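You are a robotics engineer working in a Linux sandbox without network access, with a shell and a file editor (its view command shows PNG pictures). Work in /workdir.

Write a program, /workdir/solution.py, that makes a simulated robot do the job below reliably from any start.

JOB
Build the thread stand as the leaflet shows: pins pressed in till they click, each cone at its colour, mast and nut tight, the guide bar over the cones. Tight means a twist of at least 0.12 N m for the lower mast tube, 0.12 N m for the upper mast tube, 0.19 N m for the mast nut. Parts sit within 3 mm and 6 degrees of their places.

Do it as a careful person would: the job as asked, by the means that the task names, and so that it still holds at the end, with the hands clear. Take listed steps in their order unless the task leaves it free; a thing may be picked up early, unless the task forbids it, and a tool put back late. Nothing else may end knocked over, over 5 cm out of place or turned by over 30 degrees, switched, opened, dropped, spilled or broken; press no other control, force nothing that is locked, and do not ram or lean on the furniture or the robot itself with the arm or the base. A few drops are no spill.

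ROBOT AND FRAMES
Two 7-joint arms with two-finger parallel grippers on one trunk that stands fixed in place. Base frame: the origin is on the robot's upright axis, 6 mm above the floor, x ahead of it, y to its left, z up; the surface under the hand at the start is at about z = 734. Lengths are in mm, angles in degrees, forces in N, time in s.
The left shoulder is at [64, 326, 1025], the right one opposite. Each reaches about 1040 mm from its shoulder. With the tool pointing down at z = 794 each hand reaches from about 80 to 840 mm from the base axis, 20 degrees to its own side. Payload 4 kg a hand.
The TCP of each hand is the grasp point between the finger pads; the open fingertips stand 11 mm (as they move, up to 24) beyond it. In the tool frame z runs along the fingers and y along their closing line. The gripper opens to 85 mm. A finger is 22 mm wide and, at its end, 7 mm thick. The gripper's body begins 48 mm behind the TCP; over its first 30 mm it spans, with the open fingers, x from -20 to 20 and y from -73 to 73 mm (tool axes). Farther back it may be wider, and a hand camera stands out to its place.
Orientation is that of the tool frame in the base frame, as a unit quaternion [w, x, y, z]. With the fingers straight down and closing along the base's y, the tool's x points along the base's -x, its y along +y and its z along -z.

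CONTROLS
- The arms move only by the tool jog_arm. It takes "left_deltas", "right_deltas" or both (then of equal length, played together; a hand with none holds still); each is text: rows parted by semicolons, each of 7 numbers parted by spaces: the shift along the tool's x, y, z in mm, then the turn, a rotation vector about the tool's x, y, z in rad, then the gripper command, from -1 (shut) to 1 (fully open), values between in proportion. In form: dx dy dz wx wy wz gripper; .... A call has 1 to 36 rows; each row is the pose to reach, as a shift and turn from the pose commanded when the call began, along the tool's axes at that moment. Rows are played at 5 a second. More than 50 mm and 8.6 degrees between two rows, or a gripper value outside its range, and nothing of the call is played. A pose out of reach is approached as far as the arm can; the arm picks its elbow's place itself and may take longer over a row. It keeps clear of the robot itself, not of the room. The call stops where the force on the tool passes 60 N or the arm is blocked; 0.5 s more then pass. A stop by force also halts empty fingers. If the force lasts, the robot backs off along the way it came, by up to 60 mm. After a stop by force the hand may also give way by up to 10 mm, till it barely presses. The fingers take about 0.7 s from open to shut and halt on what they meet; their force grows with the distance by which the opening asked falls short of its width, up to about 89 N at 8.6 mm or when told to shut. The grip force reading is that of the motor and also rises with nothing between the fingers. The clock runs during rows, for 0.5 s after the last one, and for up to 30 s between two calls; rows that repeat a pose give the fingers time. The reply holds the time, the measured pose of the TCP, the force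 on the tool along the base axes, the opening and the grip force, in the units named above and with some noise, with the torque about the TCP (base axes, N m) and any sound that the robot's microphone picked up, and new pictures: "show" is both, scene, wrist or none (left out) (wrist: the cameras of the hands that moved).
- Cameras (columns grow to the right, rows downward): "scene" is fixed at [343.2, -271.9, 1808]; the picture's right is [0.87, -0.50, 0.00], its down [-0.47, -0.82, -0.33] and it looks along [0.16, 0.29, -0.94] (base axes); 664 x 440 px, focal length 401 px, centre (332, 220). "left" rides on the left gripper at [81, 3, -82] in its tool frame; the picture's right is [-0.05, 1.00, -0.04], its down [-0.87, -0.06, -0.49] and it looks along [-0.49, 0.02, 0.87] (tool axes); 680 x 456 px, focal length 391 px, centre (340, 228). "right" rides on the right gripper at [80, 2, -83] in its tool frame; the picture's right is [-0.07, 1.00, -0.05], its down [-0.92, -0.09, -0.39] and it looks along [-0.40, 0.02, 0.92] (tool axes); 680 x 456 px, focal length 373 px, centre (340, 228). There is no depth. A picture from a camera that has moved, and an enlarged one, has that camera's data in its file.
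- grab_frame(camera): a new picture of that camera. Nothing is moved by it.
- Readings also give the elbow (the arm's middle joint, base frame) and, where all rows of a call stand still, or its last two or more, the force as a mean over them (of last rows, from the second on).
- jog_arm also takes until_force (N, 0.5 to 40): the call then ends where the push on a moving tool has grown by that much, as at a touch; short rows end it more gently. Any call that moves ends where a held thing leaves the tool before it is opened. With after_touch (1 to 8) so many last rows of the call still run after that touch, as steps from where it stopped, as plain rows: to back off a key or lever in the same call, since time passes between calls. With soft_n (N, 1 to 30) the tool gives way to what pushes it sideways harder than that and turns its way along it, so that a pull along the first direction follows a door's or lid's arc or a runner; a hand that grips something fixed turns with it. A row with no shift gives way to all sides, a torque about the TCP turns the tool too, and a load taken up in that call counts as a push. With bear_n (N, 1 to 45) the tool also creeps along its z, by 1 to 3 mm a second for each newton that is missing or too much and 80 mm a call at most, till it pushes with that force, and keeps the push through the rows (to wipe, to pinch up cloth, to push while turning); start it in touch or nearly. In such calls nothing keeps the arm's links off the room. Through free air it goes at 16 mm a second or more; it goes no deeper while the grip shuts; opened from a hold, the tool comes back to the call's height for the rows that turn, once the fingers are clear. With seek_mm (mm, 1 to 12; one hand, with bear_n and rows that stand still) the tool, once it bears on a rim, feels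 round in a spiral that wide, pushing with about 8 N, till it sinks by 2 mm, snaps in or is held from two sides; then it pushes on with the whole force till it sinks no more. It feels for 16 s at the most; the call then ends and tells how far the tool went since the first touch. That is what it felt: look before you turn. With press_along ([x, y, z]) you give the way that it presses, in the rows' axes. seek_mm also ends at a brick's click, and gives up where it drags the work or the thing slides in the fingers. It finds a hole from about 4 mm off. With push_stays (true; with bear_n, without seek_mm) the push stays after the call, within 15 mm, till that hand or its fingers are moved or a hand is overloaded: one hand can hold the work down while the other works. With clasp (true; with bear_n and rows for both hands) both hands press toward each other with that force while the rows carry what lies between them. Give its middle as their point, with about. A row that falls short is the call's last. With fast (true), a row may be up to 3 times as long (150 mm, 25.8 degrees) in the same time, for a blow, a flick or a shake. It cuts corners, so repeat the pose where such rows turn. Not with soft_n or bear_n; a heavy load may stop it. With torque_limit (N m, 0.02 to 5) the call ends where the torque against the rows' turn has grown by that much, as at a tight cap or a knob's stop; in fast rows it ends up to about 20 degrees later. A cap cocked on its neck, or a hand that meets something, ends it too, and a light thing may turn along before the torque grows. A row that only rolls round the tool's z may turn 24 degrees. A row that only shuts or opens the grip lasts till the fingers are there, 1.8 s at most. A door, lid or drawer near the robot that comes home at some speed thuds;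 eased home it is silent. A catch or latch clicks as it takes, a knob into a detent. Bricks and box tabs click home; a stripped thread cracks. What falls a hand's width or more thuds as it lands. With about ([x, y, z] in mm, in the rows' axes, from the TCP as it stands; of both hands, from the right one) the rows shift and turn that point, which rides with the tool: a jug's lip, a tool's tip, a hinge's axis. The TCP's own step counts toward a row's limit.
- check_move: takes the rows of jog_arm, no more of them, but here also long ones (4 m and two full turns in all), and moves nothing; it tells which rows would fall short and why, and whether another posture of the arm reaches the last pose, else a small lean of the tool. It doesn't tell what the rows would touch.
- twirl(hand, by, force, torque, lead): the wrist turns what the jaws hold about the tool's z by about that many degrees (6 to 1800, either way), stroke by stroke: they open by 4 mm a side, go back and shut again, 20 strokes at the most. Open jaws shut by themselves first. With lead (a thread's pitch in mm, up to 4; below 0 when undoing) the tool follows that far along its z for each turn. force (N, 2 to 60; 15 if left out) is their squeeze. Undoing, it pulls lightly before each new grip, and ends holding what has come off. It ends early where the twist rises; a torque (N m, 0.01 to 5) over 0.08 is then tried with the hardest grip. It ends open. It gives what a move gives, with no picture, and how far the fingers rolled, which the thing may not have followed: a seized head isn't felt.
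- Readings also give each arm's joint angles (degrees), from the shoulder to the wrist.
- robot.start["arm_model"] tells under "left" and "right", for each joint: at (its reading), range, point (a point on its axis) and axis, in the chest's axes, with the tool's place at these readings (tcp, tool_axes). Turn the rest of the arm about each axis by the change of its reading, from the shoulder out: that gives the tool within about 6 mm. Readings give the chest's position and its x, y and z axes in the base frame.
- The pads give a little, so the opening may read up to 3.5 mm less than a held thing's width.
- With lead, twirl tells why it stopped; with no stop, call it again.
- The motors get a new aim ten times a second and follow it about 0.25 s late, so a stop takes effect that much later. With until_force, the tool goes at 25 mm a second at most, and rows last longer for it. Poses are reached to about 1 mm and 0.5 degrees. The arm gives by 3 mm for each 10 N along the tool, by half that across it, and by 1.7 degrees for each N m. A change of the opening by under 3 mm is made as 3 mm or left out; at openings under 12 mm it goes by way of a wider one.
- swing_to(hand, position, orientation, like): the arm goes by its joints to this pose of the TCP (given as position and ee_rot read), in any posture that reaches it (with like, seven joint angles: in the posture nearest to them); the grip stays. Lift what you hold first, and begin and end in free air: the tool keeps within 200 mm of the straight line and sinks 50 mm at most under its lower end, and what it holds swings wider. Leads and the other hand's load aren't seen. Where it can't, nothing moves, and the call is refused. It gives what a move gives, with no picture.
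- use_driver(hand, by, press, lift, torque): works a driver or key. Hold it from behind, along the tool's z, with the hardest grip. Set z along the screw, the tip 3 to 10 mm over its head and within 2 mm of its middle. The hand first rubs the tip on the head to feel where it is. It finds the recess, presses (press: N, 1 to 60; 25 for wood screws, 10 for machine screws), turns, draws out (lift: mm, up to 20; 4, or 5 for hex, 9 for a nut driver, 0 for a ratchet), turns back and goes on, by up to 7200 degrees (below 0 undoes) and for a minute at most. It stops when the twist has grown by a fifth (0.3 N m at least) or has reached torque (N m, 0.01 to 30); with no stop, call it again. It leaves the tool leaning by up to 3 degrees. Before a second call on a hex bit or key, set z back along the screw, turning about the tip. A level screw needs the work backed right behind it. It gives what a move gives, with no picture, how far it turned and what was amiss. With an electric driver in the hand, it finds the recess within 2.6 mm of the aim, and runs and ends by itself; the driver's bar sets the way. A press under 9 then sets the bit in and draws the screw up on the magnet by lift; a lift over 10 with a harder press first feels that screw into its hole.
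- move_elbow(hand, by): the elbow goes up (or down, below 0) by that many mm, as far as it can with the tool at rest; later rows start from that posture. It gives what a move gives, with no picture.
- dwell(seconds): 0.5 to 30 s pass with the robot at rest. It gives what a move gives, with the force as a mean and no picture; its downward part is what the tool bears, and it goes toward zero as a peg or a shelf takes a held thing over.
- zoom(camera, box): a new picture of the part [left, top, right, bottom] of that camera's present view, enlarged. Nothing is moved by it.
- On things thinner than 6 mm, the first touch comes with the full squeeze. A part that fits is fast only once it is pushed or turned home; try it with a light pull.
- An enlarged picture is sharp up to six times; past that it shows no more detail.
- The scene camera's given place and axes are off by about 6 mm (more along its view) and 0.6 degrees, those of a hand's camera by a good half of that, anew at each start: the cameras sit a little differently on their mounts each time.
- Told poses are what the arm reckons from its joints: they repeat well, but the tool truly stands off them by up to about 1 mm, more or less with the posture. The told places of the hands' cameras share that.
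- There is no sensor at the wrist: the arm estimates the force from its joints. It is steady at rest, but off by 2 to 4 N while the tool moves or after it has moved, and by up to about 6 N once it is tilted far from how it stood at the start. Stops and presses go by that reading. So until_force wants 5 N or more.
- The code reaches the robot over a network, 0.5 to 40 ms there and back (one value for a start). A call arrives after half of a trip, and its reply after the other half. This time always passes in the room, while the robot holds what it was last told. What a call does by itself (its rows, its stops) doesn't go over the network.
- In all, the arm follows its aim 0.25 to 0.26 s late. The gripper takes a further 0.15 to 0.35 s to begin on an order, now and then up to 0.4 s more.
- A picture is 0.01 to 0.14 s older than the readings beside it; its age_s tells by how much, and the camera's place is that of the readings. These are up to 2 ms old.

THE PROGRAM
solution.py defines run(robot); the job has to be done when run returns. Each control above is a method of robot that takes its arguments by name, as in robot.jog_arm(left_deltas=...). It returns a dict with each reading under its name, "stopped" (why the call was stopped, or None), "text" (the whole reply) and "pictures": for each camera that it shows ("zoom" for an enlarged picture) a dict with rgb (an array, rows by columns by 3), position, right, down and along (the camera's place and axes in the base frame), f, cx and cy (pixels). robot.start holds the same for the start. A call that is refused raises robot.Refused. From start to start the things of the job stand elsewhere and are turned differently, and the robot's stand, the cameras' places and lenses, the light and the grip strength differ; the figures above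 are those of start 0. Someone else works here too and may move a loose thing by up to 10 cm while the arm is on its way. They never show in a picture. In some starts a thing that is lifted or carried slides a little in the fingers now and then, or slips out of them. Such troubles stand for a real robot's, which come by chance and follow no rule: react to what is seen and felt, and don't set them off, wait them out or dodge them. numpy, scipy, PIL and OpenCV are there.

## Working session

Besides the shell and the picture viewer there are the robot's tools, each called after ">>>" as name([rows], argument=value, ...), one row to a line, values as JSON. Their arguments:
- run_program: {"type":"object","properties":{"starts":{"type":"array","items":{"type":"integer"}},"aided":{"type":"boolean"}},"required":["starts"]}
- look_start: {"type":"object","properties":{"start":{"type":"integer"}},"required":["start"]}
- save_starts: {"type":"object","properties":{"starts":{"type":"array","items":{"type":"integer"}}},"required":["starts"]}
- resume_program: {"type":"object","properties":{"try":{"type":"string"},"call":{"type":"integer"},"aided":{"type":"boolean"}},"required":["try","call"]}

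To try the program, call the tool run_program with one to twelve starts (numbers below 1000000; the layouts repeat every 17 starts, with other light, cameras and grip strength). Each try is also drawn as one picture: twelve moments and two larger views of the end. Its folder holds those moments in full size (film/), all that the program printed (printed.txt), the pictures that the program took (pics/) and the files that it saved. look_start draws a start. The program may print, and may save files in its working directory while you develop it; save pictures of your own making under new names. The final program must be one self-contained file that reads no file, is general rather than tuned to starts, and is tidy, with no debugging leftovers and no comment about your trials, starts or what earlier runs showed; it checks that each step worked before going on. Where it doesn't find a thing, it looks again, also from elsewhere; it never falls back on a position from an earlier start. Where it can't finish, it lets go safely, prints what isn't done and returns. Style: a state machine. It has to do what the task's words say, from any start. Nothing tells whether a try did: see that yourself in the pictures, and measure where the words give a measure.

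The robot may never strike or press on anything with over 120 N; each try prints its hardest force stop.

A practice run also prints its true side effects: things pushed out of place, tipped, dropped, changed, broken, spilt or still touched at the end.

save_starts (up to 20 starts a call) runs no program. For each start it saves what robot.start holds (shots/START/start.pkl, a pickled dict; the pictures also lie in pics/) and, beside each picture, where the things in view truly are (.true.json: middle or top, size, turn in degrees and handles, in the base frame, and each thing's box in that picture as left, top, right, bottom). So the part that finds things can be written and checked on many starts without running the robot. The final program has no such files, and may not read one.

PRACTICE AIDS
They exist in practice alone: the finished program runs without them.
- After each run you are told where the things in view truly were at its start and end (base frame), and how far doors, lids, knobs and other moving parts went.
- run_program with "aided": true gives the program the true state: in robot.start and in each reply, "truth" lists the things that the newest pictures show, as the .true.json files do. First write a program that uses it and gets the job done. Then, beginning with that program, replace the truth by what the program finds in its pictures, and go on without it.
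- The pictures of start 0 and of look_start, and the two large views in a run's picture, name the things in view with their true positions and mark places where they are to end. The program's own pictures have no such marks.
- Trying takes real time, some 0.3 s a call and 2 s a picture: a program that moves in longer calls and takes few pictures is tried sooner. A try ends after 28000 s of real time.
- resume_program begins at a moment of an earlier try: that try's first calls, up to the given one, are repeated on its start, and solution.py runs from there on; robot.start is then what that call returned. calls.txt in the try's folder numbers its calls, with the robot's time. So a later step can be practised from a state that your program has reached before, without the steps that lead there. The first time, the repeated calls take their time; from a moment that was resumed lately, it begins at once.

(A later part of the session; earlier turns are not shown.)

```bash
cd /workdir && cat src/40_arm.py src/50_bench.py
```

```text
# -------------------------------------------------------------------- arms

UPPER_ARM, FOREARM, WRIST, STRETCH = 420.8, 314.4, 309.6, 722.0
OPEN = 85.0


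class Setback(Exception):
    """A step did not work and has to be tried anew."""


def tool_axes(yaw, lean=(0, 0, 0)):
    """The tool pointing down, its camera toward yaw, then leant by a turn."""
    return turn(lean) @ turn(np.multiply.outer(yaw, UP)) @ np.diag([1.0, -1.0, -1.0])


class Arm:
    def __init__(self, robot, side):
        self.robot, self.side = robot, side
        self.sign = 1 if side == "left" else -1
        self.model = robot.start["arm_model"][side]
        self.chest = Pose(robot.start["chest position"], np.transpose(robot.start["chest axes"]))
        self.shoulder = self.chest.at([*self.model["point"][0][:2], 0])
        self.lens_error, self.joint_error = np.zeros(6), np.zeros(7)
        self.read(robot.start)
        self.opening, self.load, self.watched = OPEN, None, None
        picture = robot.start["pictures"][side]
        self.lens = self.pose.inverse() * camera_pose(picture)
        self.focal, self.middle = picture["f"], np.array([picture["cx"], picture["cy"]])

    def read(self, reply):
        def reading(name):
            return np.array(reply[f"{self.side}_{name}"], float)

        R = Rotation.from_quat(np.roll(reading("ee_rot"), -1)).as_matrix()
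        self.told, self.elbow = Pose(reading("position"), R), reading("elbow")
        self.width, self.joints = float(reading("width")), reading("joint angles")
        self.hinges, link = [], self.chest
        for point, axis, angle in zip(self.model["point"], self.model["axis"],
                                      self.joints - self.model["at"]):
            self.hinges.append((link.at(point), link.R @ axis))
            link = link * Pose().turned(turn(angle * unit(axis)), np.array(point))
        self.pose = self.trued(self.told, self.hinges)
        return reply

    def trued(self, pose, hinges):
        """A pose that the arm has told, rid of the errors of its joints' readings."""
        for (point, axis), error in zip(hinges, self.joint_error):
            pose = pose.turned(turn(axis * error), point)
        return pose

    def posture(self, p, R):
        """Stretch of the arm, bend and roll of its wrist, with the elbow up."""
        span = p - WRIST * R[..., 2] - self.shoulder
        stretch = norm(span)
        cosine = (FOREARM**2 + stretch**2 - UPPER_ARM**2) / (2 * FOREARM * stretch)
        rise = (np.arcsin(span[..., 2] / stretch) - np.arccos(np.clip(cosine, -1, 1)))[..., None]
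        forearm = heading(azimuth(span)) * np.cos(rise) + UP * np.sin(rise)
        roll = np.degrees(np.arctan2(dot(forearm, R[..., 1]), dot(forearm, R[..., 0])))
        return stretch, angle_between(forearm, R[..., 2]), roll

    def strain(self, p, R):
        """0 for an easy pose of the tool, 1 at the limits of the joints."""
        stretch, bend, roll = self.posture(p, R)
        return np.max([(stretch - 660) / (STRETCH - 660), (320 - stretch) / 50, (bend - 98) / 16,
                       (30 - bend) / 18, (abs(roll) - 120) / 42, 0 * roll], axis=0)

    def course(self, stops, step=48.0, angle=8.2):
        """Poses, a row apart, that lead through the stops and ease into each."""
        def bearing(p, axis):
            return azimuth(p - WRIST * axis - self.shoulder)

        def coordinates(pose):
            lean = Rotation.from_matrix(swing(-UP, pose.axis)).as_rotvec(degrees=True)
            spin = azimuth(turn(-lean) @ pose.R[:, 0]) - bearing(pose.p, pose.axis)
            roll = self.posture(pose.p, pose.R)[2]
            if np.allclose(pose.R, self.pose.R, atol=0.15) and norm(pose.p - self.pose.p) < 350:
                roll = -self.sign * self.joints[6]
            return np.r_[pose.p, lean, roll + wrap(spin - roll)]

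        def pose_at(c):
            return Pose(c[:3], tool_axes(c[6] + bearing(c[:3], turn(c[3:6]) @ -UP), c[3:6]))

        poses = []
        for a, b in itertools.pairwise(map(coordinates, stops)):
            pieces = [p.inverse() * q for p, q in itertools.pairwise(map(pose_at, np.linspace(a, b, 11)))]
            rows = 10 * max(max(norm(piece.p) / step, piece.angle / angle) for piece in pieces)
            if rows > 1e-3:
                speeds = np.r_[0.6, np.ones(int(np.ceil(max(rows - 1.35, 0)))), 0.6, 0.15]
                poses += map(pose_at, a + np.outer(np.cumsum(speeds) / speeds.sum(), b - a))
        return poses + stops[-1:]

    def deltas(self, poses):
        rows = []
        for pose in poses:
            step = self.pose.inverse() * pose
            row = [*step.p, *Rotation.from_matrix(step.R).as_rotvec(), 2 * self.opening / OPEN - 1]
            rows.append(" ".join(f"{value:.5f}" for value in row))
        return {f"{self.side}_deltas": ";".join(rows)}

    def jog(self, poses, **options):
        return self.read(self.robot.jog_arm(**self.deltas(poses), **options))

    def move(self, *stops, step=48.0, brisk=False):
        poses = self.course([self.pose, *stops], step, 16.0 if brisk else 8.2)
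        while poses:
            count = 1
            while (count < min(36, len(poses))
                   and angle_between(poses[count].R[:, 0], self.pose.R[:, 0]) < 160):
                count += 1
            stopped = self.jog(poses[:count], **({"fast": True} if brisk else {}))["stopped"]
            if stopped:
                raise Setback(f"the {self.side} arm {stopped}")
            if norm(self.pose.p - poses[count - 1].p) > 15:
                raise Setback(f"the {self.side} arm fell short")
            poses = poses[count:]

    def can_follow(self, poses):
        some = poses[::-(len(poses) // 36 + 1)][::-1]
        return "every row is in reach" in self.robot.check_move(**self.deltas(some))["text"]

    def lower(self, pose):
        """Goes down toward a pose till it touches something. Returns the reply."""
        reply = self.jog(self.course([self.pose, pose], 3.5)[:36], until_force=8)
        if reply["stopped"] and "force" not in reply["stopped"]:
            raise Setback(f"the {self.side} arm {reply['stopped']}")
        return reply

    def bear(self, force, rows, **options):
        """Presses straight down."""
        return self.jog([self.pose] * rows, bear_n=force, press_along=(-self.pose.R[2]).tolist(), **options)

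    def grip(self, opening):
        self.opening = min(opening, OPEN)
        self.jog([self.pose])

    def unfold(self, pose):
        """Goes to a pose in free air by the joints, and ends with the elbow up."""
        _, bend, roll = self.posture(pose.p, pose.R)
        like = [-self.sign * azimuth(pose.p - WRIST * pose.axis - self.shoulder),
                25, 0, 75, 0, bend, -self.sign * roll]
        self.read(self.robot.swing_to(
            hand=self.side, position=pose.p.tolist(), like=[float(a) for a in like],
            orientation=np.roll(Rotation.from_matrix(pose.R).as_quat(), 1).tolist()))

    def viewpoint(self, target, yaw, slant, distance):
        """The tool's pose from which its camera looks at a point."""
        pitch = angle_between(self.lens.axis, UP)
        R = tool_axes(yaw, heading(yaw + 90.0) * (slant - pitch))
        return Pose(target - R @ self.lens.at(UP * distance), R)

    def snap(self, target=None, extent=None):
        """A picture of the hand's camera; with a target, enlarged to that many mm round it."""
        if target is not None:
            ray = (self.pose * self.lens).local(target)
            half = self.middle * max(extent * self.focal / ray[2] / self.middle[1], 1 / 6)
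            if half[0] < 0.85 * self.middle[0]:
                spot = np.clip(self.middle + self.focal * ray[:2] / ray[2], half, 2 * self.middle - half)
                box = np.r_[spot - half, spot + half].astype(int).tolist()
                return View(self, self.robot.zoom(camera=self.side, box=box)["pictures"]["zoom"])
        return View(self, self.robot.grab_frame(camera=self.side)["pictures"][self.side])

# ------------------------------------------------------------------- bench

WORK_AREA = Grid((250, -850), (930, 750))
SURE, LIKELY = 0.42, 0.24


class Step:
    """A part to mount, and its seat in the base's frame.

    On its way down, the part meets what it goes onto at the height mouth over the seat, and
    rests at the height play till it is pressed home or turned home with the given twist."""

    def __init__(self, number, shape, seat, onto=None, play=0.0, twist=None):
        self.number, self.shape, self.seat = number, shape, Pose(seat)
        self.onto, self.play, self.twist = onto, play, twist
        self.mouth = onto.seat.p[2] + onto.shape.length - seat[2] if onto else 10.1
        self.done, self.tries = False, 0


class Kit:
    """The parts of the stand, and the leaflet's steps."""

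    def __init__(self, size, colours):
        self.size, self.base, self.bar = size, Base(size), Bar(size)
        self.cones = [Lathe(f"{colour} cone", CONE, colour, size, (50, 70), (58, 73), (32, 55))
                      for colour in colours]
        self.upper = Lathe("upper mast tube", UPPER, "brass", size, (68, 94))
        self.lower = Lathe("lower mast tube", LOWER, "steel", size, (68, 94))
        self.holder = Lathe("cone holder", HOLDER, "black", size, (6.5, 17))
        self.pin = Lathe("pin", PIN, "steel", size, (44, 70))
        self.nut = Lathe("mast nut", NUT, "black", size, (3, 11.5))
        self.shapes = [*self.cones, self.upper, self.lower, self.holder, self.bar, self.pin, self.nut]
        holes, stud, up = self.base.holes, self.base.stud, UP * size
        pins = [Step(2, self.pin, hole - 10.1 * up, play=7) for hole in holes]
        lower = Step(3, self.lower, stud, play=3.5, twist=0.22)
        holders = [Step(4, self.holder, pin.seat.p + 13.1 * up, pin) for pin in pins]
        cones = [Step(5, cone, pin.seat.p + 17 * up, pin) for cone, pin in zip(self.cones, pins)]
        upper = Step(6, self.upper, stud + 96.5 * up, lower, play=3.5, twist=0.22)
        bar = Step(7, self.bar, stud + 193.5 * up, upper)
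        nut = Step(8, self.nut, stud + 209.5 * up, upper, play=7, twist=0.32)
        self.steps = [*pins, lower, *holders, *cones, upper, bar, nut]


class Bench:
    """What is known of the table and of the things on it."""

    def __init__(self):
        self.table, self.kit, self.base = 740.0, None, None
        self.loose, self.mistaken = [], []
        self.leaflet = self.clutter = np.zeros((0, 3))
        self.bare = np.zeros(WORK_AREA.shape, bool)

    def mounted(self, base=None):
        return [Part(step.shape, (base or self.base.pose) * step.seat)
                for step in self.kit.steps if step.done]

    def seat(self, step):
        return self.base.pose * step.seat

    def on_seat(self, part, step):
        """Whether a part has gone onto its place, even if it is not yet home."""
        error = self.seat(step).inverse() * part.pose
        return norm(error.p[:2]) < 3 and -3 < error.p[2] < step.play + 3 and error.tilt < 7

    def parts(self, without=None):
        return [part for part in self.loose + self.mounted() if part is not without]

    def missing(self, shape):
        wanted = sum(step.shape is shape for step in self.kit.steps)
        return wanted - sum(part.shape is shape for part in self.parts())

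    def obstacles(self, without=None):
        parts = [self.base, *self.parts(without)] if self.base else []
        return np.vstack([self.leaflet, *(part.skin for part in parts)])

    def map_table(self, views):
        """Notes where the table is bare, and where the boards have pegs, racks or rims."""
        search = Search(views, WORK_AREA)
        cells = WORK_AREA.points(np.argwhere(np.ones(WORK_AREA.shape))).reshape(*WORK_AREA.shape, 3)
        under_base = (abs(self.base.pose.local(cells)[..., :2]) < self.base.shape.half + 19).all(2)
        plain = (search.share("plain", self.table + 3) > 0.5) | under_base
        patches, _ = ndimage.label(ndimage.binary_opening(plain, iterations=4))
        self.bare = ndimage.binary_closing(patches == np.median(patches[under_base]))
        rough = cells[(search.share("plain", self.table + 15) < 0.5) & ~self.bare]
        known = cKDTree(np.vstack([part.skin[:, :2] for part in [self.base, *self.parts()]]))
        self.clutter = rough[known.query(rough[:, :2])[0] > 5] + UP * (self.table + 21)

    def vacant(self, places):
        known = np.array([part.middle for part in self.parts()]).reshape(-1, 3)
        return (norm((places[:, None] - known)[..., :2]) > 10).all(1)

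    def rests(self, shape, manner):
        """The poses in which a shape may stand, lean or lie."""
        levels = table, board, higher = self.table + np.array([0, 1.1, 2.2]) * BOARD_HEIGHT
        if shape is self.kit.bar:
            level = {"stands": board + 1, "leans": table, "lies": higher}[manner]
            return [shape.rest(2, way, level) for way in range(0, 360, 3)]
        squat = shape.length < 2 * shape.radius
        if manner == "stands":
            return [shape.rest(0, 0, level) for level in levels]
        if manner == "leans":
            stances = [(20, table)] if shape.radius > 12 else []
        else:
            stances = [(shape.lying_tilt, level) for level in levels]
            stances += [(shape.lying_tilt + propped, table) for propped in (-16, 12)]
        ways = range(0, 360, 20 if squat else 8 if shape in self.kit.cones else 5)
        return ([shape.rest(tilt, way, level) for tilt, level in stances for way in ways]
                + [shape.rest(180, 0, level) for level in levels if squat])

    def check_parts(self, views, parts):
        """Forgets those of the loose parts that the pictures don't show where they were."""
        for part in parts:
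            seen = fit(part, views, (3, 2, 1, 1), (1, 1, 1), (1, 1, 1), screens=self.parts(part))
            self.loose.remove(part)
            self.accept([seen], 0.7 * part.score)

    def find_parts(self, views, grid):
        """Looks for the parts that are missing: on their seats, standing, leaning or lying."""
        kit, search, candidates = self.kit, Search(views, grid, self.vacant), []
        for step in kit.steps:
            if step.tries and not step.done:
                part = Part(step.shape, self.seat(step).shifted(UP * step.play / 2))
                candidates.append(fit(part, views, (4, 3, 2, 1, 1), (1, 1, 3), (2, 2, 4)))
        self.accept(candidates, SURE)
        for manner, shape in itertools.product(("stands", "leans", "lies"), kit.shapes):
            if not self.missing(shape):
                continue
            cap = [("pale", UP * 81 * kit.size)] * (manner == "lies" and shape in kit.cones)
            slack = 2 if manner == "stands" else 6
            for pose in search.guesses(shape, self.rests(shape, manner),
                                       self.missing(shape) + 4, shape.spots + cap):
                candidates.append(fit(Part(shape, pose), views, (slack, 3, 2, 1.5, 1, 1),
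                                      [slack] * 3, [slack] * 3, screens=self.parts()))
            faint = shape in (kit.pin, kit.lower) and grid is WORK_AREA
            self.accept([part for part in candidates if part.shape is shape], LIKELY if faint else SURE)
        self.accept(candidates, LIKELY)

    def accept(self, candidates, score):
        for part in sorted(candidates, key=lambda part: -part.score):
            taken = self.parts() + [other for other in self.mistaken if other.shape is part.shape]
            if self.missing(part.shape) and part.score > score and not any(map(part.overlaps, taken)):
                if part.pose.tilt < 3 and part.shape is not self.kit.bar:
                    part.pose = Pose(part.middle - part.shape.middle)
                self.loose.append(part)

    def find_base(self, views):
        """Looks for the base plate. The first time, it tells the kit's size and order of colours."""
        search, shape = Search(views, WORK_AREA), self.kit.base if self.kit else Base(1)
        levels = self.table + (np.zeros(1) if self.kit else np.arange(-24, 25, 8))
        rests = [shape.rest(0, way, level) for level in levels for way in range(0, 360, 2)]
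        for label, colour in itertools.product(shape.labels[[0, 3]], ("red", "blue", "green")):
            for pose in search.guesses(shape, rests, 2, [(colour, label)] + shape.spots):
                base = fit(Part(shape, pose), views, (8, 5, 3, 2, 1, 1), (6, 6, 6), (0, 0, 2),
                           0 if self.kit else 0.03, screens=self.mounted(pose) if self.kit else ())
                if base.score > 0.5:
                    self.kit = self.kit or Kit(base.size, read_labels(views, base))
                    self.base = Part(self.kit.base, base.pose)
                    self.table = base.pose.p[2] - BASE_HEIGHT * self.kit.size
                    return
        raise Setback("the base is not found")


def read_labels(views, base):
    """The colours of the base's labels, in the order of its holes."""
    labels = base.pose.at(base.shape.labels * base.size)
    votes = {colour: sum(sample(view.paints[colour], view.project(labels)[None])[0] for view in views)
             for colour in COLOURS}
    return max(itertools.permutations(COLOURS),
               key=lambda order: sum(int(votes[colour][k]) for k, colour in enumerate(order)))


def find_leaflet(points, table):
    """Points all over the leaflet, a card folded like a tent, from the features printed on it."""
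    points = points[(abs(points - [800, 0, table + 190]) < [500, 800, 160]).all(1)]
    if len(points) < 30:
        raise Setback("the leaflet is not found")
    a, b, c = points[np.random.default_rng(0).integers(len(points), size=(3, 200))]
    normals = np.cross(b - a, c - a)
    near = abs(dot(points - a[:, None], unit(normals)[:, None])) < 4
    points = points[near[np.argmax(near.sum(1) * (norm(normals) > 1))]]
    normal = np.linalg.svd(points - points.mean(0), full_matrices=False)[2][2]
    along = unit(np.cross(UP, normal))
    face = Pose(points.mean(0), np.c_[along, np.cross(normal, along), normal])
    low, high = np.sort(face.local(points), 0)[[2, -3]]
    front = face.at(sheet((low + high) / 2, *((high - low)[:2] / 2 + 40), 12))
    ridge, back = front[np.argmax(front[:, 2])], np.cross(UP, along)
    return np.vstack([front, front - 2 * np.outer((front - ridge) @ back, back)])
```

```bash
cd /workdir && cat src/60_planning.py
```

```text
# ---------------------------------------------------------------- planning

CRUISE, HOVER, LEEWAY = 150.0, 18.0, 11.0

# A way to take a part: the tool's pose, and the part's width between the fingers.
Grasp = collections.namedtuple("Grasp", "cost arm part pose width")


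def gaps(points, boxes):
    """How near the points come to each of the boxes, up to 40 mm."""
    points = points[((points > boxes.min((0, 1)) - 40) & (points < boxes.max((0, 1)) + 40)).all(1)]
    outside = np.maximum(boxes[:, :1] - points, points - boxes[:, 1:]).clip(0)
    return np.sqrt(dot(outside, outside).min(1, initial=1600))


def cheapest(options):
    return min(options, key=lambda option: option[0], default=None)


class Planner:
    """Chooses poses and ways for the hands that are within reach and clear of things."""

    def __init__(self, bench, arms):
        self.bench, self.arms, self.failed = bench, arms, []

    def raised(self, pose, load=None, height=CRUISE):
        """The pose, lifted till the hand and its load are that high over the table."""
        points = np.vstack([*corners(hand_boxes(40)), *([load.skin] if load else [])])
        return pose.shifted(UP * max(0, self.bench.table + height - pose.at(points)[:, 2].min()))

    @staticmethod
    def above(pose, load):
        """The pose, lifted till the open fingers are well over the part that they were round."""
        tips = pose.at(corners(hand_boxes(40)[:2]))[..., 2].min()
        return pose.shifted(UP * (pose.at(load.skin)[:, 2].max() + 28 - tips))

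    def cost(self, arm, pose, width, load, obstacles):
        """How awkward it is to take up or put down a load at this pose; inf if it can't be."""
        if arm.strain(pose.p, pose.R) > 1:
            return np.inf
        stops = [pose, self.above(pose, load), self.raised(pose, load)]
        strain = arm.strain(np.array([stop.p for stop in stops]), pose.R).max()
        boxes = hand_boxes(width + LEEWAY)
        if strain > 1 or pose.at(corners(boxes[8:]))[..., 2].min() < self.bench.table + 30:
            return np.inf
        room = gaps(pose.local(obstacles), boxes)
        if room.min() < 1.5:
            return np.inf
        failures = sum(int(abs(pose.R[:, 1] @ bad.R[:, 1]) > 0.85) + int(pose.R[:, 0] @ bad.R[:, 0] > 0.85)
                       for bad in self.failed if norm(bad.p - pose.p) < 25)
        return 2 * strain**2 + 4 * np.sum((1 - room / 10).clip(0) ** 3) + 1.5 * failures

    def grasps(self, arm, part, tilts=None):
        """The ways for an arm to take a part, with the tool tilted against the part's axis."""
        if tilts is None:
            tilts = range(-45, 46, 9) if part.pose.tilt < 45 else range(-180, 180, 10)
        obstacles, clutter = (points[norm(points - part.middle) < far] for points, far in
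                              ((self.bench.obstacles(part), 330), (self.bench.clutter, 90)))
        skin = part.skin
        hindrance = (0.3 * (arm.watched is not None)
                     + np.clip(arm.sign * (self.bench.base.middle - part.middle)[1] / 300, 0, 2))
        for rank, grip in enumerate(part.shape.grips):
            boxes, tip = hand_boxes(grip.width + LEEWAY), fingertip(grip.width)
            stretch = part.pose.at(np.linspace(grip.low, grip.high, 20))
            for tilt, yaw in itertools.product(tilts, grip.yaws):
                R = tool_axes(yaw, heading(yaw + 90.0) * tilt)
                pad = grip.low + UP * (11 * abs(R[2, 0]) + 10 * max(0, -R[2, 2]))
                pose = part.pose * Pose(pad - R[:, 2] * (tip - 10), R)
                lean = 180 - pose.tilt
                if lean > 52 or abs(pose.R[2, 1]) > 0.3:
                    continue
                lack = skin[:, 2].min() + 1.5 - pose.at(corners(boxes[:2]))[..., 2].min()
                pose = pose.shifted(pose.axis * max(0, lack) / pose.axis[2])
                x, _, z = pose.local(stretch).T
                bite = np.minimum(tip - z, 11 - abs(x)).max()
                if bite < 2 or gaps(pose.local(skin), boxes).min() < 1:
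                    continue
                cost = self.cost(arm, pose, grip.width, Part(part.shape, pose.inverse() * part.pose), obstacles)
                if cost < np.inf:
                    x, y, z = pose.local(clutter).T
                    snags = np.sum((abs(x) < 13) & (abs(abs(y) - boxes[0, 0, 1] - 3) < 8) & (z < tip))
                    cost += ((lean / 35) ** 2 + 4 * abs(pose.R[2, 1]) + 1 / bite + 0.1 * rank
                             + 1.5 * snags / (snags + 10) + self.detour(arm, arm.pose, pose) + hindrance)
                    yield Grasp(cost, arm, part, pose, grip.width)

    @staticmethod
    def detour(arm, start, end):
        return abs(arm.posture(end.p, end.R)[2] - arm.posture(start.p, start.R)[2]) / 1500

    def placing(self, arm, load, width, goal, obstacles, start):
        """The best pose of the tool to hold its load at the goal, with its cost, or None."""
        screwed = any(step.twist for step in self.bench.kit.steps if step.shape is load.shape)
        options = []
        for yaw in load.shape.turns:
            pose = goal * Pose(R=turn(UP * yaw)) * load.pose.inverse()
            cost = self.cost(arm, pose, width, load, obstacles)
            if cost < np.inf and pose.at(corners(hand_boxes(width)))[..., 2].min() > self.bench.table:
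                lean = 180 - pose.tilt
                cost += (lean / 45) ** 2 + 0.9 * (screwed and lean > 3) + self.detour(arm, start, pose)
                options.append((cost, pose))
        return cheapest(options)

    def transfer(self, grasps, goal):
        """The grasp that is best for bringing a part to the goal, or None."""
        best, placings = None, {}
        for grasp in sorted(grasps, key=lambda grasp: grasp.cost):
            if best and grasp.cost > best.cost:
                break
            load = Part(grasp.part.shape, grasp.pose.inverse() * grasp.part.pose)
            hold = (grasp.arm, *np.r_[load.pose.p, load.middle, 20 * load.pose.axis].round())
            if hold not in placings:
                placings[hold] = self.placing(grasp.arm, load, grasp.width, goal,
                                              self.bench.obstacles(grasp.part), grasp.pose)
            if placings[hold] and (not best or grasp.cost + placings[hold][0] < best.cost):
                best = grasp._replace(cost=grasp.cost + placings[hold][0])
        return best

    def all_grasps(self, parts, tilts=None):
        return [grasp for arm in self.arms for part in parts for grasp in self.grasps(arm, part, tilts)]

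    def stages(self, part, lying=False):
        """The part put down at bare spots of the table, the handiest first."""
        shape, table = part.shape, self.bench.table
        if isinstance(shape, Bar):
            rests = [shape.rest(3.7, way, table) for way in range(0, 360, 30)]
        elif lying:
            rests = [shape.rest(shape.lying_tilt, way, table) for way in range(0, 360, 60)]
        else:
            rests = [shape.rest(0, 0, table)]
        room = ndimage.distance_transform_edt(self.bench.bare) * WORK_AREA.step
        others = cKDTree(self.bench.obstacles(part)[:, :2])
        places = WORK_AREA.points(np.argwhere(room[::8, ::8] > 15) * 8)
        ways = norm((places - part.middle)[:, :2]) + 1.5 * norm((places - [520, 0, 0]) * [1, 0.7, 0])
        used = {rest: [] for rest in rests}
        for place, rest in itertools.product(places[np.argsort(ways)], rests):
            stage = Part(shape, rest.shifted(place))
            if (all(norm(place - other) > 90 for other in used[rest])
                    and WORK_AREA.read(room, stage.skin).min() > 8
                    and others.query(stage.skin[::5, :2])[0].min() > 20):
                used[rest].append(place)
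                yield stage

    def way_round(self, part, seat):
        """A grasp and a place to put a part down, from where it can be taken better."""
        grasps = self.all_grasps([part])
        for lying in (False, True):
            for stage in itertools.islice(self.stages(part, lying), 60):
                grasp = self.transfer(grasps, stage.pose)
                upright = stage.shape.rest(0, 0, self.bench.table).shifted(stage.middle * [1, 1, 0])
                if grasp and self.transfer(self.all_grasps([stage]), upright if lying else seat):
                    return grasp, stage.pose
        raise Setback(f"the {part.shape.name} can't be taken to its place")

    def clear(self, arm, pose, obstacles, margin):
        """Whether the hand and its load keep that far from everything."""
        room = gaps(pose.local(obstacles), hand_boxes(max(arm.opening, arm.width))).min()
        if arm.load:
            skin = arm.load.shape.skin
            box = np.array([[skin.min(0), skin.max(0)]])
            room = min(room, gaps((pose * arm.load.pose).local(obstacles), box)[0])
        return room > margin

    def routes(self, arm, goal):
        """Stops that lead up, across and down to the goal; the lowest way first."""
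        def climb(pose, height):
            top = self.raised(pose, arm.load, height)
            span = top.p - WRIST * top.axis - arm.shoulder
            excess = span[2] - np.sqrt(max(STRETCH**2 - span[:2] @ span[:2], 0))
            if excess <= 0 or top.p[2] < pose.p[2] + 1:
                return [top]
            inward = norm(span[:2]) - np.sqrt(STRETCH**2 - span[2] ** 2)
            return [top.shifted(-UP * min(excess, top.p[2] - pose.p[2])),
                    top.shifted(-inward * heading(azimuth(span)))]

        obstacles = self.bench.obstacles()
        for height in np.arange(CRUISE, 360, 40):
            up, down = climb(arm.pose, height), climb(goal, height)[::-1]
            across = [up[-1], *arm.course([up[-1], down[0]], 25, 12)]
            if all(self.clear(arm, pose, obstacles, 15) for pose in across):
                yield [*up, *down, goal]

    def viewpoints(self, arm, target, yaw, slant, distance):
        """Poses near the wanted one from which the camera looks at the target."""
        obstacles = self.bench.obstacles()
        for farther, aside, flatter in itertools.product(
                (0, 70, 140, 220, 320), (0, -15, 15, -30, 30, -50, 50), (0, -7, 7, -15)):
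            pose = arm.viewpoint(target, yaw + aside * arm.sign, slant + flatter, distance + farther)
            if (arm.strain(pose.p, pose.R) < 0.9 and arm.posture(pose.p, pose.R)[0] > 380
                    and self.raised(pose, arm.load).p[2] == pose.p[2]
                    and self.clear(arm, pose, obstacles, 30)):
                yield pose

    def apart(self, arm, pose, other, way):
        """Whether an arm at a pose leaves room for the other one on its way."""
        def bones(arm, pose):
            hand = pose.at([(0, 0, 0), (80, 0, -90), (0, 0, -100), (0, 0, -200), (0, 0, -WRIST)])
            return np.vstack([hand, np.linspace(hand[-1], arm.shoulder + UP * 450, 8)[1:4]])

        passed = np.vstack([bones(other, stop) for stop in way])
        return norm(bones(arm, pose)[:, None] - passed).min() > 215

    def shortfall(self, base):
        """By how much the arms fail to get a hand upright over the mast, with the base here."""
        wrist = (base * self.bench.kit.steps[-1].seat).p + UP * (75 + WRIST)
        return min(norm(wrist - arm.shoulder) for arm in self.arms) - STRETCH

    def drag(self):
        """The shortest pull on the base's stud that brings it within reach over bare table."""
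        base, options = self.bench.base, []
        for way in heading(np.arange(90.0, 271.0, 10.0)):
            pose = base.pose
            for length in range(5, 200, 5):
                stud = pose.at(base.shape.stud)
                lever = stud - pose.p
                trail = np.degrees(np.cross(lever, 5 * way)[2] / (85**2 + lever @ lever))
                pose = pose.turned(turn(UP * trail), stud).shifted(5 * way)
                if not WORK_AREA.read(self.bench.bare, pose.at(base.shape.skin)).all():
                    break
                options.append((length + 5 * max(0, self.shortfall(pose) + 12), length * way))
        return cheapest(options)
```

```bash
cd /workdir && cat src/70_builder.py; cat dev/rec.py dev/build.sh
```

```text
# ----------------------------------------------------------- state machine

MOST_TRIES, MOST_SETBACKS, MOST_SURVEYS = 10, 45, 6


class Builder:
    """Builds the stand. Each state is a method that returns the next state."""

    def __init__(self, robot):
        self.robot = robot
        self.arms = [Arm(robot, side) for side in ("left", "right")]
        self.bench = Bench()
        self.planner = Planner(self.bench, self.arms)
        self.step = self.grasp = self.stage = self.place = self.placed = self.spot = None
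        self.fast = False
        self.setbacks = self.surveys = self.fumbles = self.drags = 0

    def run(self):
        state = self.begin
        while state:
            try:
                LOG('>', state.__name__)
                state = state()
            except (Setback, self.robot.Refused) as setback:
                print(f"Setback: {setback}")
                self.setbacks += 1
                state = self.recover if self.setbacks < MOST_SETBACKS else self.finish

    # Moving and looking

    def other(self, arm):
        return self.arms[arm is self.arms[0]]

    def post_watcher(self, watcher, way=()):
        """Puts an arm where it looks at the stand and is out of the other arm's way."""
        worker = self.other(watcher)
        way = [worker.pose, *way]
        target = self.bench.base.middle + UP * 100 if self.bench.base else np.array([650, 0, 850])
        if (watcher.watched is not None and norm(watcher.watched - target) < 40
                and self.planner.apart(watcher, watcher.pose, worker, way)):
            return
        for pose in self.planner.viewpoints(watcher, target, 110 * watcher.sign, 60, 500):
            if self.planner.apart(watcher, pose, worker, way):
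                stops = next(self.planner.routes(watcher, pose), None)
                if stops and watcher.can_follow(watcher.course([watcher.pose, *stops])):
                    watcher.move(*stops, brisk=not watcher.load)
                    watcher.watched = target
                    return
        raise Setback(f"the {watcher.side} arm can't make way")

    def go(self, arm, goal, then=None):
        """Moves a hand to a goal, provided that it can go on to the pose then."""
        arm.watched = None
        self.planner.failed.append(then or goal)
        for stops in itertools.islice(self.planner.routes(arm, goal), 2):
            way = arm.course([arm.pose, *stops, then or goal])
            self.post_watcher(self.other(arm), way)
            if arm.can_follow(way):
                self.planner.failed.pop()
                return arm.move(*stops, brisk=not (arm.load or then))
        raise Setback(f"the {arm.side} arm finds no way")

    def look_from(self, arm, sights):
        """Pictures for those of the sights (target, yaw, slant, distance) that the arm gets to."""
        views = []
        arm.opening = 0 if arm.load else OPEN
        for sight in sights:
            for pose in itertools.islice(self.planner.viewpoints(arm, *sight), 0, 9, 4):
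                with contextlib.suppress(Setback):
                    self.go(arm, pose)
                    views.append(arm.snap())
                    break
        return views

    def look_at_seat(self, part):
        """Looks with both hands at a part near its seat. Returns the pictures and the seat."""
        bench, step, arm = self.bench, self.step, self.arm
        near = arm.snap()
        far = self.other(arm).snap((part.middle + bench.seat(step).p) / 2, 90)
        far.blank(arm.pose, hand_boxes(arm.width))
        screens = [part, *bench.parts()]
        base = fit(bench.base, [near], (6, 4, 2, 1, 1), (2, 2, 0), (0, 0, 2), screens=screens)
        if base.score > SURE:
            bench.base = base
        seat, support = bench.seat(step), bench.base
        if step.onto:
            support = Part(step.onto.shape, bench.seat(step.onto))
            screens = [other for other in screens if norm(other.pose.p - support.pose.p) > 1]
            seen = fit(support, [near], (2, 1, 0.7), (0.5, 0.5, 0), screens=screens)
            if seen.score > LIKELY:
                seat, support = seat.shifted(seen.middle - support.middle), seen
            LOG('support', seen.score, seen.pose.p-bench.seat(step.onto).p)
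        anchor = max((fit(thing, [far], (4, 2, 1, 0.7), (2, 2, 2), screens=screens)
                      for thing in (support, bench.base)), key=lambda thing: min(thing.score, 0.3))
        LOG('base', base.score, base.pose.p, 'anchor', anchor.shape.name, anchor.score, anchor.middle-(support if anchor.shape is support.shape else bench.base).middle)
        if anchor.score > LIKELY:
            known = support if anchor.shape is support.shape else bench.base
            far.camera = far.camera.shifted(known.middle - anchor.middle)
        elif base.score < SURE:
            SHOW([near, far], [part, support, bench.base])
            bench.base.score = 0
            raise Setback("the base is not where it was")
        return [near, far], seat

    # States

    def begin(self):
        """Brings each arm to its own side, with its elbow up."""
        for arm in self.arms[::-1]:
            pose = arm.viewpoint(*self.tour(arm)[0])
            if arm.joints[1] < 0:
                arm.unfold(pose)
            else:
                arm.move(pose, brisk=True)
        return self.survey

    def tour(self, arm):
        """Sights that cover an arm's side of the table; they differ from survey to survey."""
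        sights = [(np.array([830, 0, 830]), yaw * arm.sign, 55, 560) for yaw in (145, 122)]
        row = (500, 280, 60) if arm.sign > 0 else (-580, -320, -60)
        for k, spin in enumerate((130, 0, -130)):
            for y in row[::(-1) ** k]:
                target = np.array([570, y, 745]) + 50 * bool(self.surveys) * heading(130.0 * self.surveys)
                sights.append((target, azimuth(target - arm.shoulder) + spin * arm.sign, 25, 370))
        return sights

    def survey(self):
        """Looks over the whole table for the base and the parts."""
        bench = self.bench
        views = [view for arm in self.arms for view in self.look_from(arm, self.tour(arm))]
        self.surveys += 1
        if not bench.base:
            bench.leaflet = find_leaflet(calibrate(self.arms, views), bench.table)
        bench.find_base(views)
        untouched = not bench.mounted()
        if untouched:
            refine_calibration(self.arms, views, [bench.base])
        bench.loose = []
        bench.find_parts(views, WORK_AREA)
        if untouched:
            refine_calibration(self.arms, views, [bench.base, *bench.loose])
            bench.check_parts(views, list(bench.loose))
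        bench.map_table(views)
        LOG('size', bench.kit.size, 'table', bench.table, bench.base.pose.p, bench.base.pose.tilt, len(views), [(p.shape.name, p.middle.round().tolist(), round(float(p.score),2), round(p.pose.tilt)) for p in bench.loose])
        return self.survey if self.surveys < 2 and any(map(bench.missing, bench.kit.shapes)) else self.choose

    def choose(self):
        """Picks the leaflet's next step, a part for it, and the way to take that part."""
        bench, planner = self.bench, self.planner
        steps = [step for step in bench.kit.steps if not step.done]
        if not steps:
            return self.inspect
        if planner.shortfall(bench.base.pose) > -4 and self.drags < 3 and not bench.mounted():
            return self.fetch_base
        self.step = step = min(steps, key=lambda step: (
            step.number, -norm(bench.seat(step).p - self.arms[step.number % 2].shoulder)))
        step.tries += 1
        parts = [part for part in bench.loose if part.shape is step.shape]
        if step.tries > MOST_TRIES or not parts:
            return self.survey if not parts and self.surveys < MOST_SURVEYS else self.finish
        self.stage, self.grasp, self.fumbles = None, None, 0
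        seated = [part for part in parts if bench.on_seat(part, step)]
        if seated:
            self.grasp = cheapest(planner.all_grasps(seated, [0] if step.twist else None))
        else:
            self.grasp = planner.transfer(planner.all_grasps(parts), bench.seat(step))
            if not self.grasp:
                self.grasp, self.stage = planner.way_round(parts[0], bench.seat(step))
        if not self.grasp:
            raise Setback(f"no hand reaches the {step.shape.name}")
        LOG('PLAN', step.shape.name, self.grasp.arm.side, self.grasp.cost, self.grasp.pose.p, 'lean', 180-self.grasp.pose.tilt, 'seated' if seated else '', self.stage and self.stage.p)
        self.arm = self.grasp.arm
        return self.approach

    def fetch_base(self):
        """Draws the base nearer by its stud, so that a hand can turn the nut on the mast."""
        bench = self.bench
        self.drags += 1
        grasp, pull = cheapest(self.planner.all_grasps([bench.base])), self.planner.drag()
        if not (grasp and pull):
            raise Setback("the base can't be drawn nearer")
        self.arm = arm = grasp.arm
        arm.opening = 50
        self.go(arm, grasp.pose.shifted(UP * 60), grasp.pose)
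        stud = bench.base.pose.at(bench.kit.base.stud)
        self.sight_base(bench.base.pose)
        pose = grasp.pose.shifted(bench.base.pose.at(bench.kit.base.stud) - stud)
        arm.grip(grasp.width + LEEWAY)
        arm.move(pose.shifted(UP * 15))
        arm.lower(pose)
        arm.grip(0)
        bench.base.score = 0
        if abs(arm.width - grasp.width) > 3:
            raise Setback("the base's stud is not between the fingers")
        start = arm.pose
        arm.jog(arm.course([start, start.shifted(pull[1])], 6), until_force=30)
        moved = bench.base.pose.shifted((arm.pose.p - start.p) * [1, 1, 0])
        LOG('drag', pull, moved.p)
        arm.grip(50)
        arm.move(arm.pose.shifted(UP * 90))
        self.sight_base(moved)
        return self.choose

    def sight_base(self, pose):
        """Finds the base under the hand, turned about its stud by whatever angle."""
        shape, views = self.bench.kit.base, [self.arm.snap()]
        base = max((fit(Part(shape, pose.turned(turn(UP * angle), pose.at(shape.stud))), views,
                        (6, 4, 2, 1, 1), (3, 3, 0), (0, 0, 3)) for angle in range(-25, 26, 5)),
                   key=lambda base: base.score)
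        SHOW(views, [base])
        if base.score < SURE:
            self.bench.base.score = 0
            raise Setback("the base is not where it was")
        self.bench.base = base

    def approach(self):
        """Brings the hand over the part, and looks whether that is still there."""
        _, arm, part, pose, width = self.grasp
        load = Part(part.shape, pose.inverse() * part.pose)
        arm.opening = width + LEEWAY
        self.go(arm, self.planner.above(pose, load), pose)
        view = arm.snap(part.middle, 35 + norm(part.skin - part.middle).max())
        screens = [other for other in self.bench.parts(part) if not other.overlaps(part)]
        seen = fit(part, [view], (3, 2, 1, 0.7, 0.7), (2, 2, 0.05), (0.02, 0.02, 1), screens=screens)
        LOG('seen', seen.score, part.score, seen.middle-part.middle); SHOW([view], [seen])
        if seen.score < LIKELY or norm(seen.middle - part.middle) > 4:
            raise Setback(f"the {part.shape.name} is not where it was")
        self.grasp, part.pose = self.grasp._replace(pose=seen.pose * load.pose.inverse()), seen.pose
        return self.take

    def take(self):
        _, arm, part, pose, width = self.grasp
        arm.lower(pose)
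        if norm(arm.pose.p - pose.p) > 2.5:
            self.planner.failed.append(pose)
            raise Setback(f"the fingers met something beside the {part.shape.name}")
        hold = arm.pose.inverse() * part.pose
        arm.grip(0)
        LOG('width', arm.width, width, hold.p)
        if abs(arm.width - width) > 2.5 + 0.1 * width:
            raise Setback(f"the {part.shape.name} is not between the fingers")
        arm.load = Part(part.shape, hold)
        self.bench.loose.remove(part)
        return self.fasten if self.bench.on_seat(part, self.step) else self.carry

    def carry(self):
        """Brings the part over its seat, or over the spot where it is to be put down."""
        arm, step = self.arm, self.step
        option = self.planner.placing(arm, arm.load, arm.width, self.stage or self.bench.seat(step),
                                      self.bench.obstacles(), arm.pose)
        if not option:
            raise Setback(f"the {step.shape.name} can't be put in place as it is held")
        self.place = option[1]
        LOG('place', option[0], self.place.p, 180-self.place.tilt, arm.posture(self.place.p, self.place.R))
        hover = self.place.shifted(UP * (HOVER if self.stage else HOVER + step.mouth))
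        if step.number > 5 and not self.stage:
            hover = hover.shifted(-12 * heading(azimuth(hover.R[:, 0])))
        self.go(arm, hover, self.place)
        return self.put_down if self.stage else self.align

    def put_down(self):
        arm = self.arm
        arm.lower(self.place.shifted(-6 * UP))
        self.spot, arm.load = arm.pose.p, None
        arm.grip(arm.width + LEEWAY)
        return self.search

    def align(self):
        """Measures how the part sits in the fingers and where its seat is."""
        arm, step = self.arm, self.step
        for _ in range(3):
            part = Part(step.shape, arm.pose * arm.load.pose)
            views, seat = self.look_at_seat(part)
            held = max((fit(part, views, reaches, (2, 0.5, 2), (0.5, 3, 0.5), axes=arm.pose.R,
                            screens=self.bench.mounted())
                        for reaches in ((2, 1, 0.7, 0.7), (8, 6, 4, 3, 2, 1, 0.7, 0.7))),
                       key=lambda held: held.score)
            LOG('held', held.score, arm.pose.local(held.pose.p)-arm.load.pose.p, angle_between(held.pose.axis, part.pose.axis), 'off', held.pose.p-seat.p, arm.width); SHOW(views, [held, self.bench.base, *self.bench.mounted()])
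            if held.score < 0.2:
                raise Setback(f"the {step.shape.name} is not seen in the hand")
            arm.load.pose = arm.pose.inverse() * held.pose
            R = seat.R @ held.pose.R.T if step.shape is self.bench.kit.bar else swing(held.pose.axis, seat.axis)
            self.place = arm.pose.turned(R, held.pose.p).shifted(seat.p - held.pose.p)
            if norm(held.skin - part.skin).max() < 3:
                return self.insert
            arm.move(self.place.shifted(UP * (HOVER + step.mouth)))
        raise Setback(f"the {step.shape.name} keeps shifting in the fingers")

    def insert(self):
        """Lowers the part onto its seat, and feels for the way in if it catches."""
        arm, step, place = self.arm, self.step, self.place

        def caught():
            LOG('height', arm.pose.p - place.p)
            return arm.pose.p[2] - place.p[2] > step.play + min(3, (step.mouth - step.play) * 0.6)

        arm.move(place.shifted(UP * (step.mouth + 5)), step=8)
        arm.lower(place.shifted(-3 * UP))
        if caught():
            arm.bear(10, 3, seek_mm=2.5)
            LOG('SEEK', arm.pose.p - place.p)
            arm.lower(Pose([*arm.pose.p[:2], place.p[2] - 3], arm.pose.R))
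        if caught():
            raise Setback(f"the {step.shape.name} does not go onto its seat")
        return self.fasten

    def fasten(self):
        """Chooses what makes the part fast; a screwed part has to be held along the tool's axis."""
        kit, step, load = self.bench.kit, self.step, self.arm.load
        self.placed, self.fast = Part(step.shape, self.arm.pose * load.pose), not step.play
        if step.shape is kit.pin:
            return self.press
        if step.shape is kit.bar:
            return self.swivel
        centred = load.pose.tilt > 177.5 and norm(load.pose.at(step.shape.grips[0].high)[:2]) < 1.2
        return self.screw if step.twist and centred else self.release

    def press(self):
        arm = self.arm
        for force in (30, 44):
            reply = arm.bear(force, 6)
            LOG('press', force, reply.get('heard'), (arm.pose * arm.load.pose).p - self.bench.seat(self.step).p, reply['stopped'])
            if "snap" in reply["text"]:
                break
        self.placed.pose, self.fast = self.bench.seat(self.step), True
        return self.release

    def swivel(self):
        """Turns the guide bar about the mast till it is over the cones."""
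        arm, bar = self.arm, self.placed.pose
        R = turn(UP * wrap(azimuth(self.bench.base.pose.R[:, 0]) - azimuth(bar.R[:, 0])))
        arm.move(arm.pose.turned(R, bar.p), step=2)
        self.placed.pose = bar.turned(R, bar.p)
        return self.release

    def screw(self):
        arm, step = self.arm, self.step
        arm.load, self.spot = None, arm.pose.p
        for _ in range(5):
            reply = arm.read(self.robot.twirl(hand=arm.side, by=1800, force=30, torque=step.twist, lead=1.25))
            arm.opening = arm.width
            LOG('twirl', reply.get('fingers rolled'), reply['stopped'], arm.pose.p)
            if reply["stopped"]:
                break
        self.fast = "torque asked for" in (reply["stopped"] or "")
        if self.fast:
            self.placed.pose = self.bench.seat(step)
        return self.release

    def release(self):
        arm = self.arm
        arm.load, self.spot = None, arm.pose.p
        arm.grip(self.grasp.width + LEEWAY)
        arm.move(self.planner.above(arm.pose, Part(self.step.shape, arm.pose.inverse() * self.placed.pose)),
                 step=20)
        return self.verify

    def verify(self):
        """Looks whether the part is home. One that only rests on its seat is taken anew."""
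        bench, step = self.bench, self.step
        views, seat = self.look_at_seat(self.placed)
        screens = [other for other in bench.mounted() if not other.overlaps(self.placed)]
        part = fit(self.placed, views, (4, 3, 2, 1, 0.7, 0.7), (1, 1, 2), (1, 1, 2), screens=screens)
        error = seat.inverse() * part.pose
        askew = step.shape is bench.kit.bar and abs(azimuth(error.R[:, 0])) > 1.2
        LOG('VERIFY', step.shape.name, part.score, error.p, error.tilt, azimuth(error.R[:, 0]), self.fast); SHOW(views, [part])
        if part.score < 0.2 or not bench.on_seat(part, step):
            raise Setback(f"the {step.shape.name} is not on its seat")
        if self.fast and error.p[2] < 2 and not askew:
            step.done = True
        else:
            bench.loose.append(part)
        return self.choose

    def recover(self):
        """Goes on from whatever a setback has left."""
        arm, bench = self.arm, self.bench
        if not bench.base:
            return self.survey if self.surveys < MOST_SURVEYS else self.finish
        if arm.load:
            arm.grip(0)
            if arm.width < 4:
                arm.load, self.spot = None, arm.pose.p
        if not arm.load and arm.opening == 0:
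            arm.grip(arm.width + LEEWAY)
        if not bench.base.score:
            return self.find_base
        if arm.load:
            self.fumbles += 1
            if self.fumbles > 2:
                self.stage = self.grasp.part.pose
            return self.carry if self.fumbles < 6 else self.finish
        if self.grasp and self.grasp.part in bench.loose:
            self.spot = self.grasp.part.middle
        return self.search if self.grasp else self.choose

    def look_round(self, spot):
        """Pictures of a spot of the table from several sides."""
        target, views = np.r_[spot[:2], self.bench.table + 20], []
        for arm in sorted(self.arms, key=lambda arm: (bool(arm.load), norm(target - arm.shoulder))):
            if len(views) < 4:
                spins = np.array([-130, -45, 45, 130]) * (1 if arm.sign * arm.joints[6] > 0 else -1)
                views += self.look_from(arm, [(target, azimuth(target - arm.shoulder) + spin, 27, 310)
                                              for spin in spins])
        return views

    def find_base(self):
        self.bench.find_base(self.look_round(self.bench.base.middle))
        return self.recover

    def search(self):
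        """Looks again round the spot where a part was lost or put down."""
        bench, spot = self.bench, self.spot[:2]
        views = self.look_round(spot)
        near = [part for part in bench.loose if norm(part.middle[:2] - spot) < 110]
        bench.check_parts(views, near)
        bench.find_parts(views, Grid(spot - 160, spot + 160))
        bench.mistaken += [part for part in near if bench.missing(part.shape) and part.score < 0.33
                           and not any(map(part.overlaps, bench.loose))]
        LOG('search', spot, len(views), [(p.shape.name, p.middle.round().tolist(), round(float(p.score),2), round(p.pose.tilt)) for p in bench.loose if norm(p.middle[:2]-spot)<230]); SHOW(views, bench.loose)
        return self.choose

    def inspect(self):
        return self.finish

    def finish(self):
        """Takes the hands clear, and tells what is not done."""
        for arm in (self.arm, self.other(self.arm)):
            with contextlib.suppress(Setback, self.robot.Refused):
                self.post_watcher(arm)
        undone = [step.shape.name for step in self.bench.kit.steps if not step.done] if self.bench.kit else ["all"]
        print(f"Not done: {', '.join(undone)}." if undone else "The thread stand is built.")


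def run(robot):
    Builder(robot).run()

# ---- recorder (development only)
import pickle as _pk, time as _tm, builtins as _bi
cv2.setNumThreads(1)
def _pack(r):
    r=dict(r); r['pictures']={k:{**{a:b for a,b in p.items() if a!='rgb'},'png':cv2.imencode('.png',np.ascontiguousarray(p['rgb']))[1]} for k,p in (r.get('pictures') or {}).items()}; return r
class _Rec:
    def __init__(s,robot): s._r=robot; s.Refused=robot.Refused; s.start=robot.start; s.n=0; s.sim=0; s.t0=_tm.time(); s.f=open('calls.pks','wb'); s.put(('start',{},_pack(robot.start),0))
    def put(s,x): _pk.dump(x,s.f); s.f.flush()
    def __getattr__(s,name):
        def call(**kw):
            t=_tm.time(); s.n+=1
            try: r=getattr(s._r,name)(**kw)
            except s.Refused as e: s.put((name,kw,str(e),0)); raise
            s.sim=r.get('time_s',s.sim); s.put((name,kw,_pack(r),_tm.time()-t))
            if name=='check_move' and 'every row' not in r['text']: LOG('CHECK',r['text'][-330:].replace('\n',' '))
            if r.get('heard') not in(None,'snap'): LOG('HEARD',r['heard'])
            return r
        return call
def LOG(*a):
    a=[f'{x:.2f}' if isinstance(x,float) else x for x in a]
    if a[0]=='>': _bi.print(f'>{a[1]}',end=' ',file=_log,flush=True)
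    else: _bi.print(f'[{_R.n} {_R.sim:.0f}/{_tm.time()-_R.t0:.0f}s]',*a,file=_log,flush=True)
def SHOW(views,parts):
    ims=[]
    for v in views:
        im=v.rgb[...,::-1].copy()
        for p in parts:
            if not v.shows(p.skin).any(): continue
            m=Misfit(v,p,.7)
            for q,(e,a,l) in zip(v.project(m.points),m.table):
                if l>0: cv2.circle(im,tuple(np.round(q*16).astype(int).tolist()),12,(0,255,0) if a*np.exp(-e*e)>.3 else (255,0,255),-1,cv2.LINE_AA,4)
        im[cv2.Canny(v.open*255,50,100)>0]=(255,255,0)
        ims.append(cv2.resize(im,(680,456)))
    if ims: cv2.imwrite(f'show{_R.n:04d}.jpg',np.hstack(ims))
def print(*a): LOG('!!',*a); _bi.print(f'[{_R.n}]',*(str(x)[:110] for x in a))
_run=run
def run(robot):
    global _R,_log
    np.set_printoptions(precision=1,suppress=True,linewidth=200,legacy='1.25')
    _R=_Rec(robot); _log=open('log.txt','w')
    _run(_R)
#!/bin/sh
# build.sh dev|final
cd /workdir
if [ "$1" = final ]; then cat src/*.py | grep -v -E '^\s*(LOG|SHOW)\(' > solution.py; else cat src/*.py dev/rec.py > solution.py; fi
python3 -c "import ast;ast.parse(open('solution.py').read())"; wc -l solution.py
```

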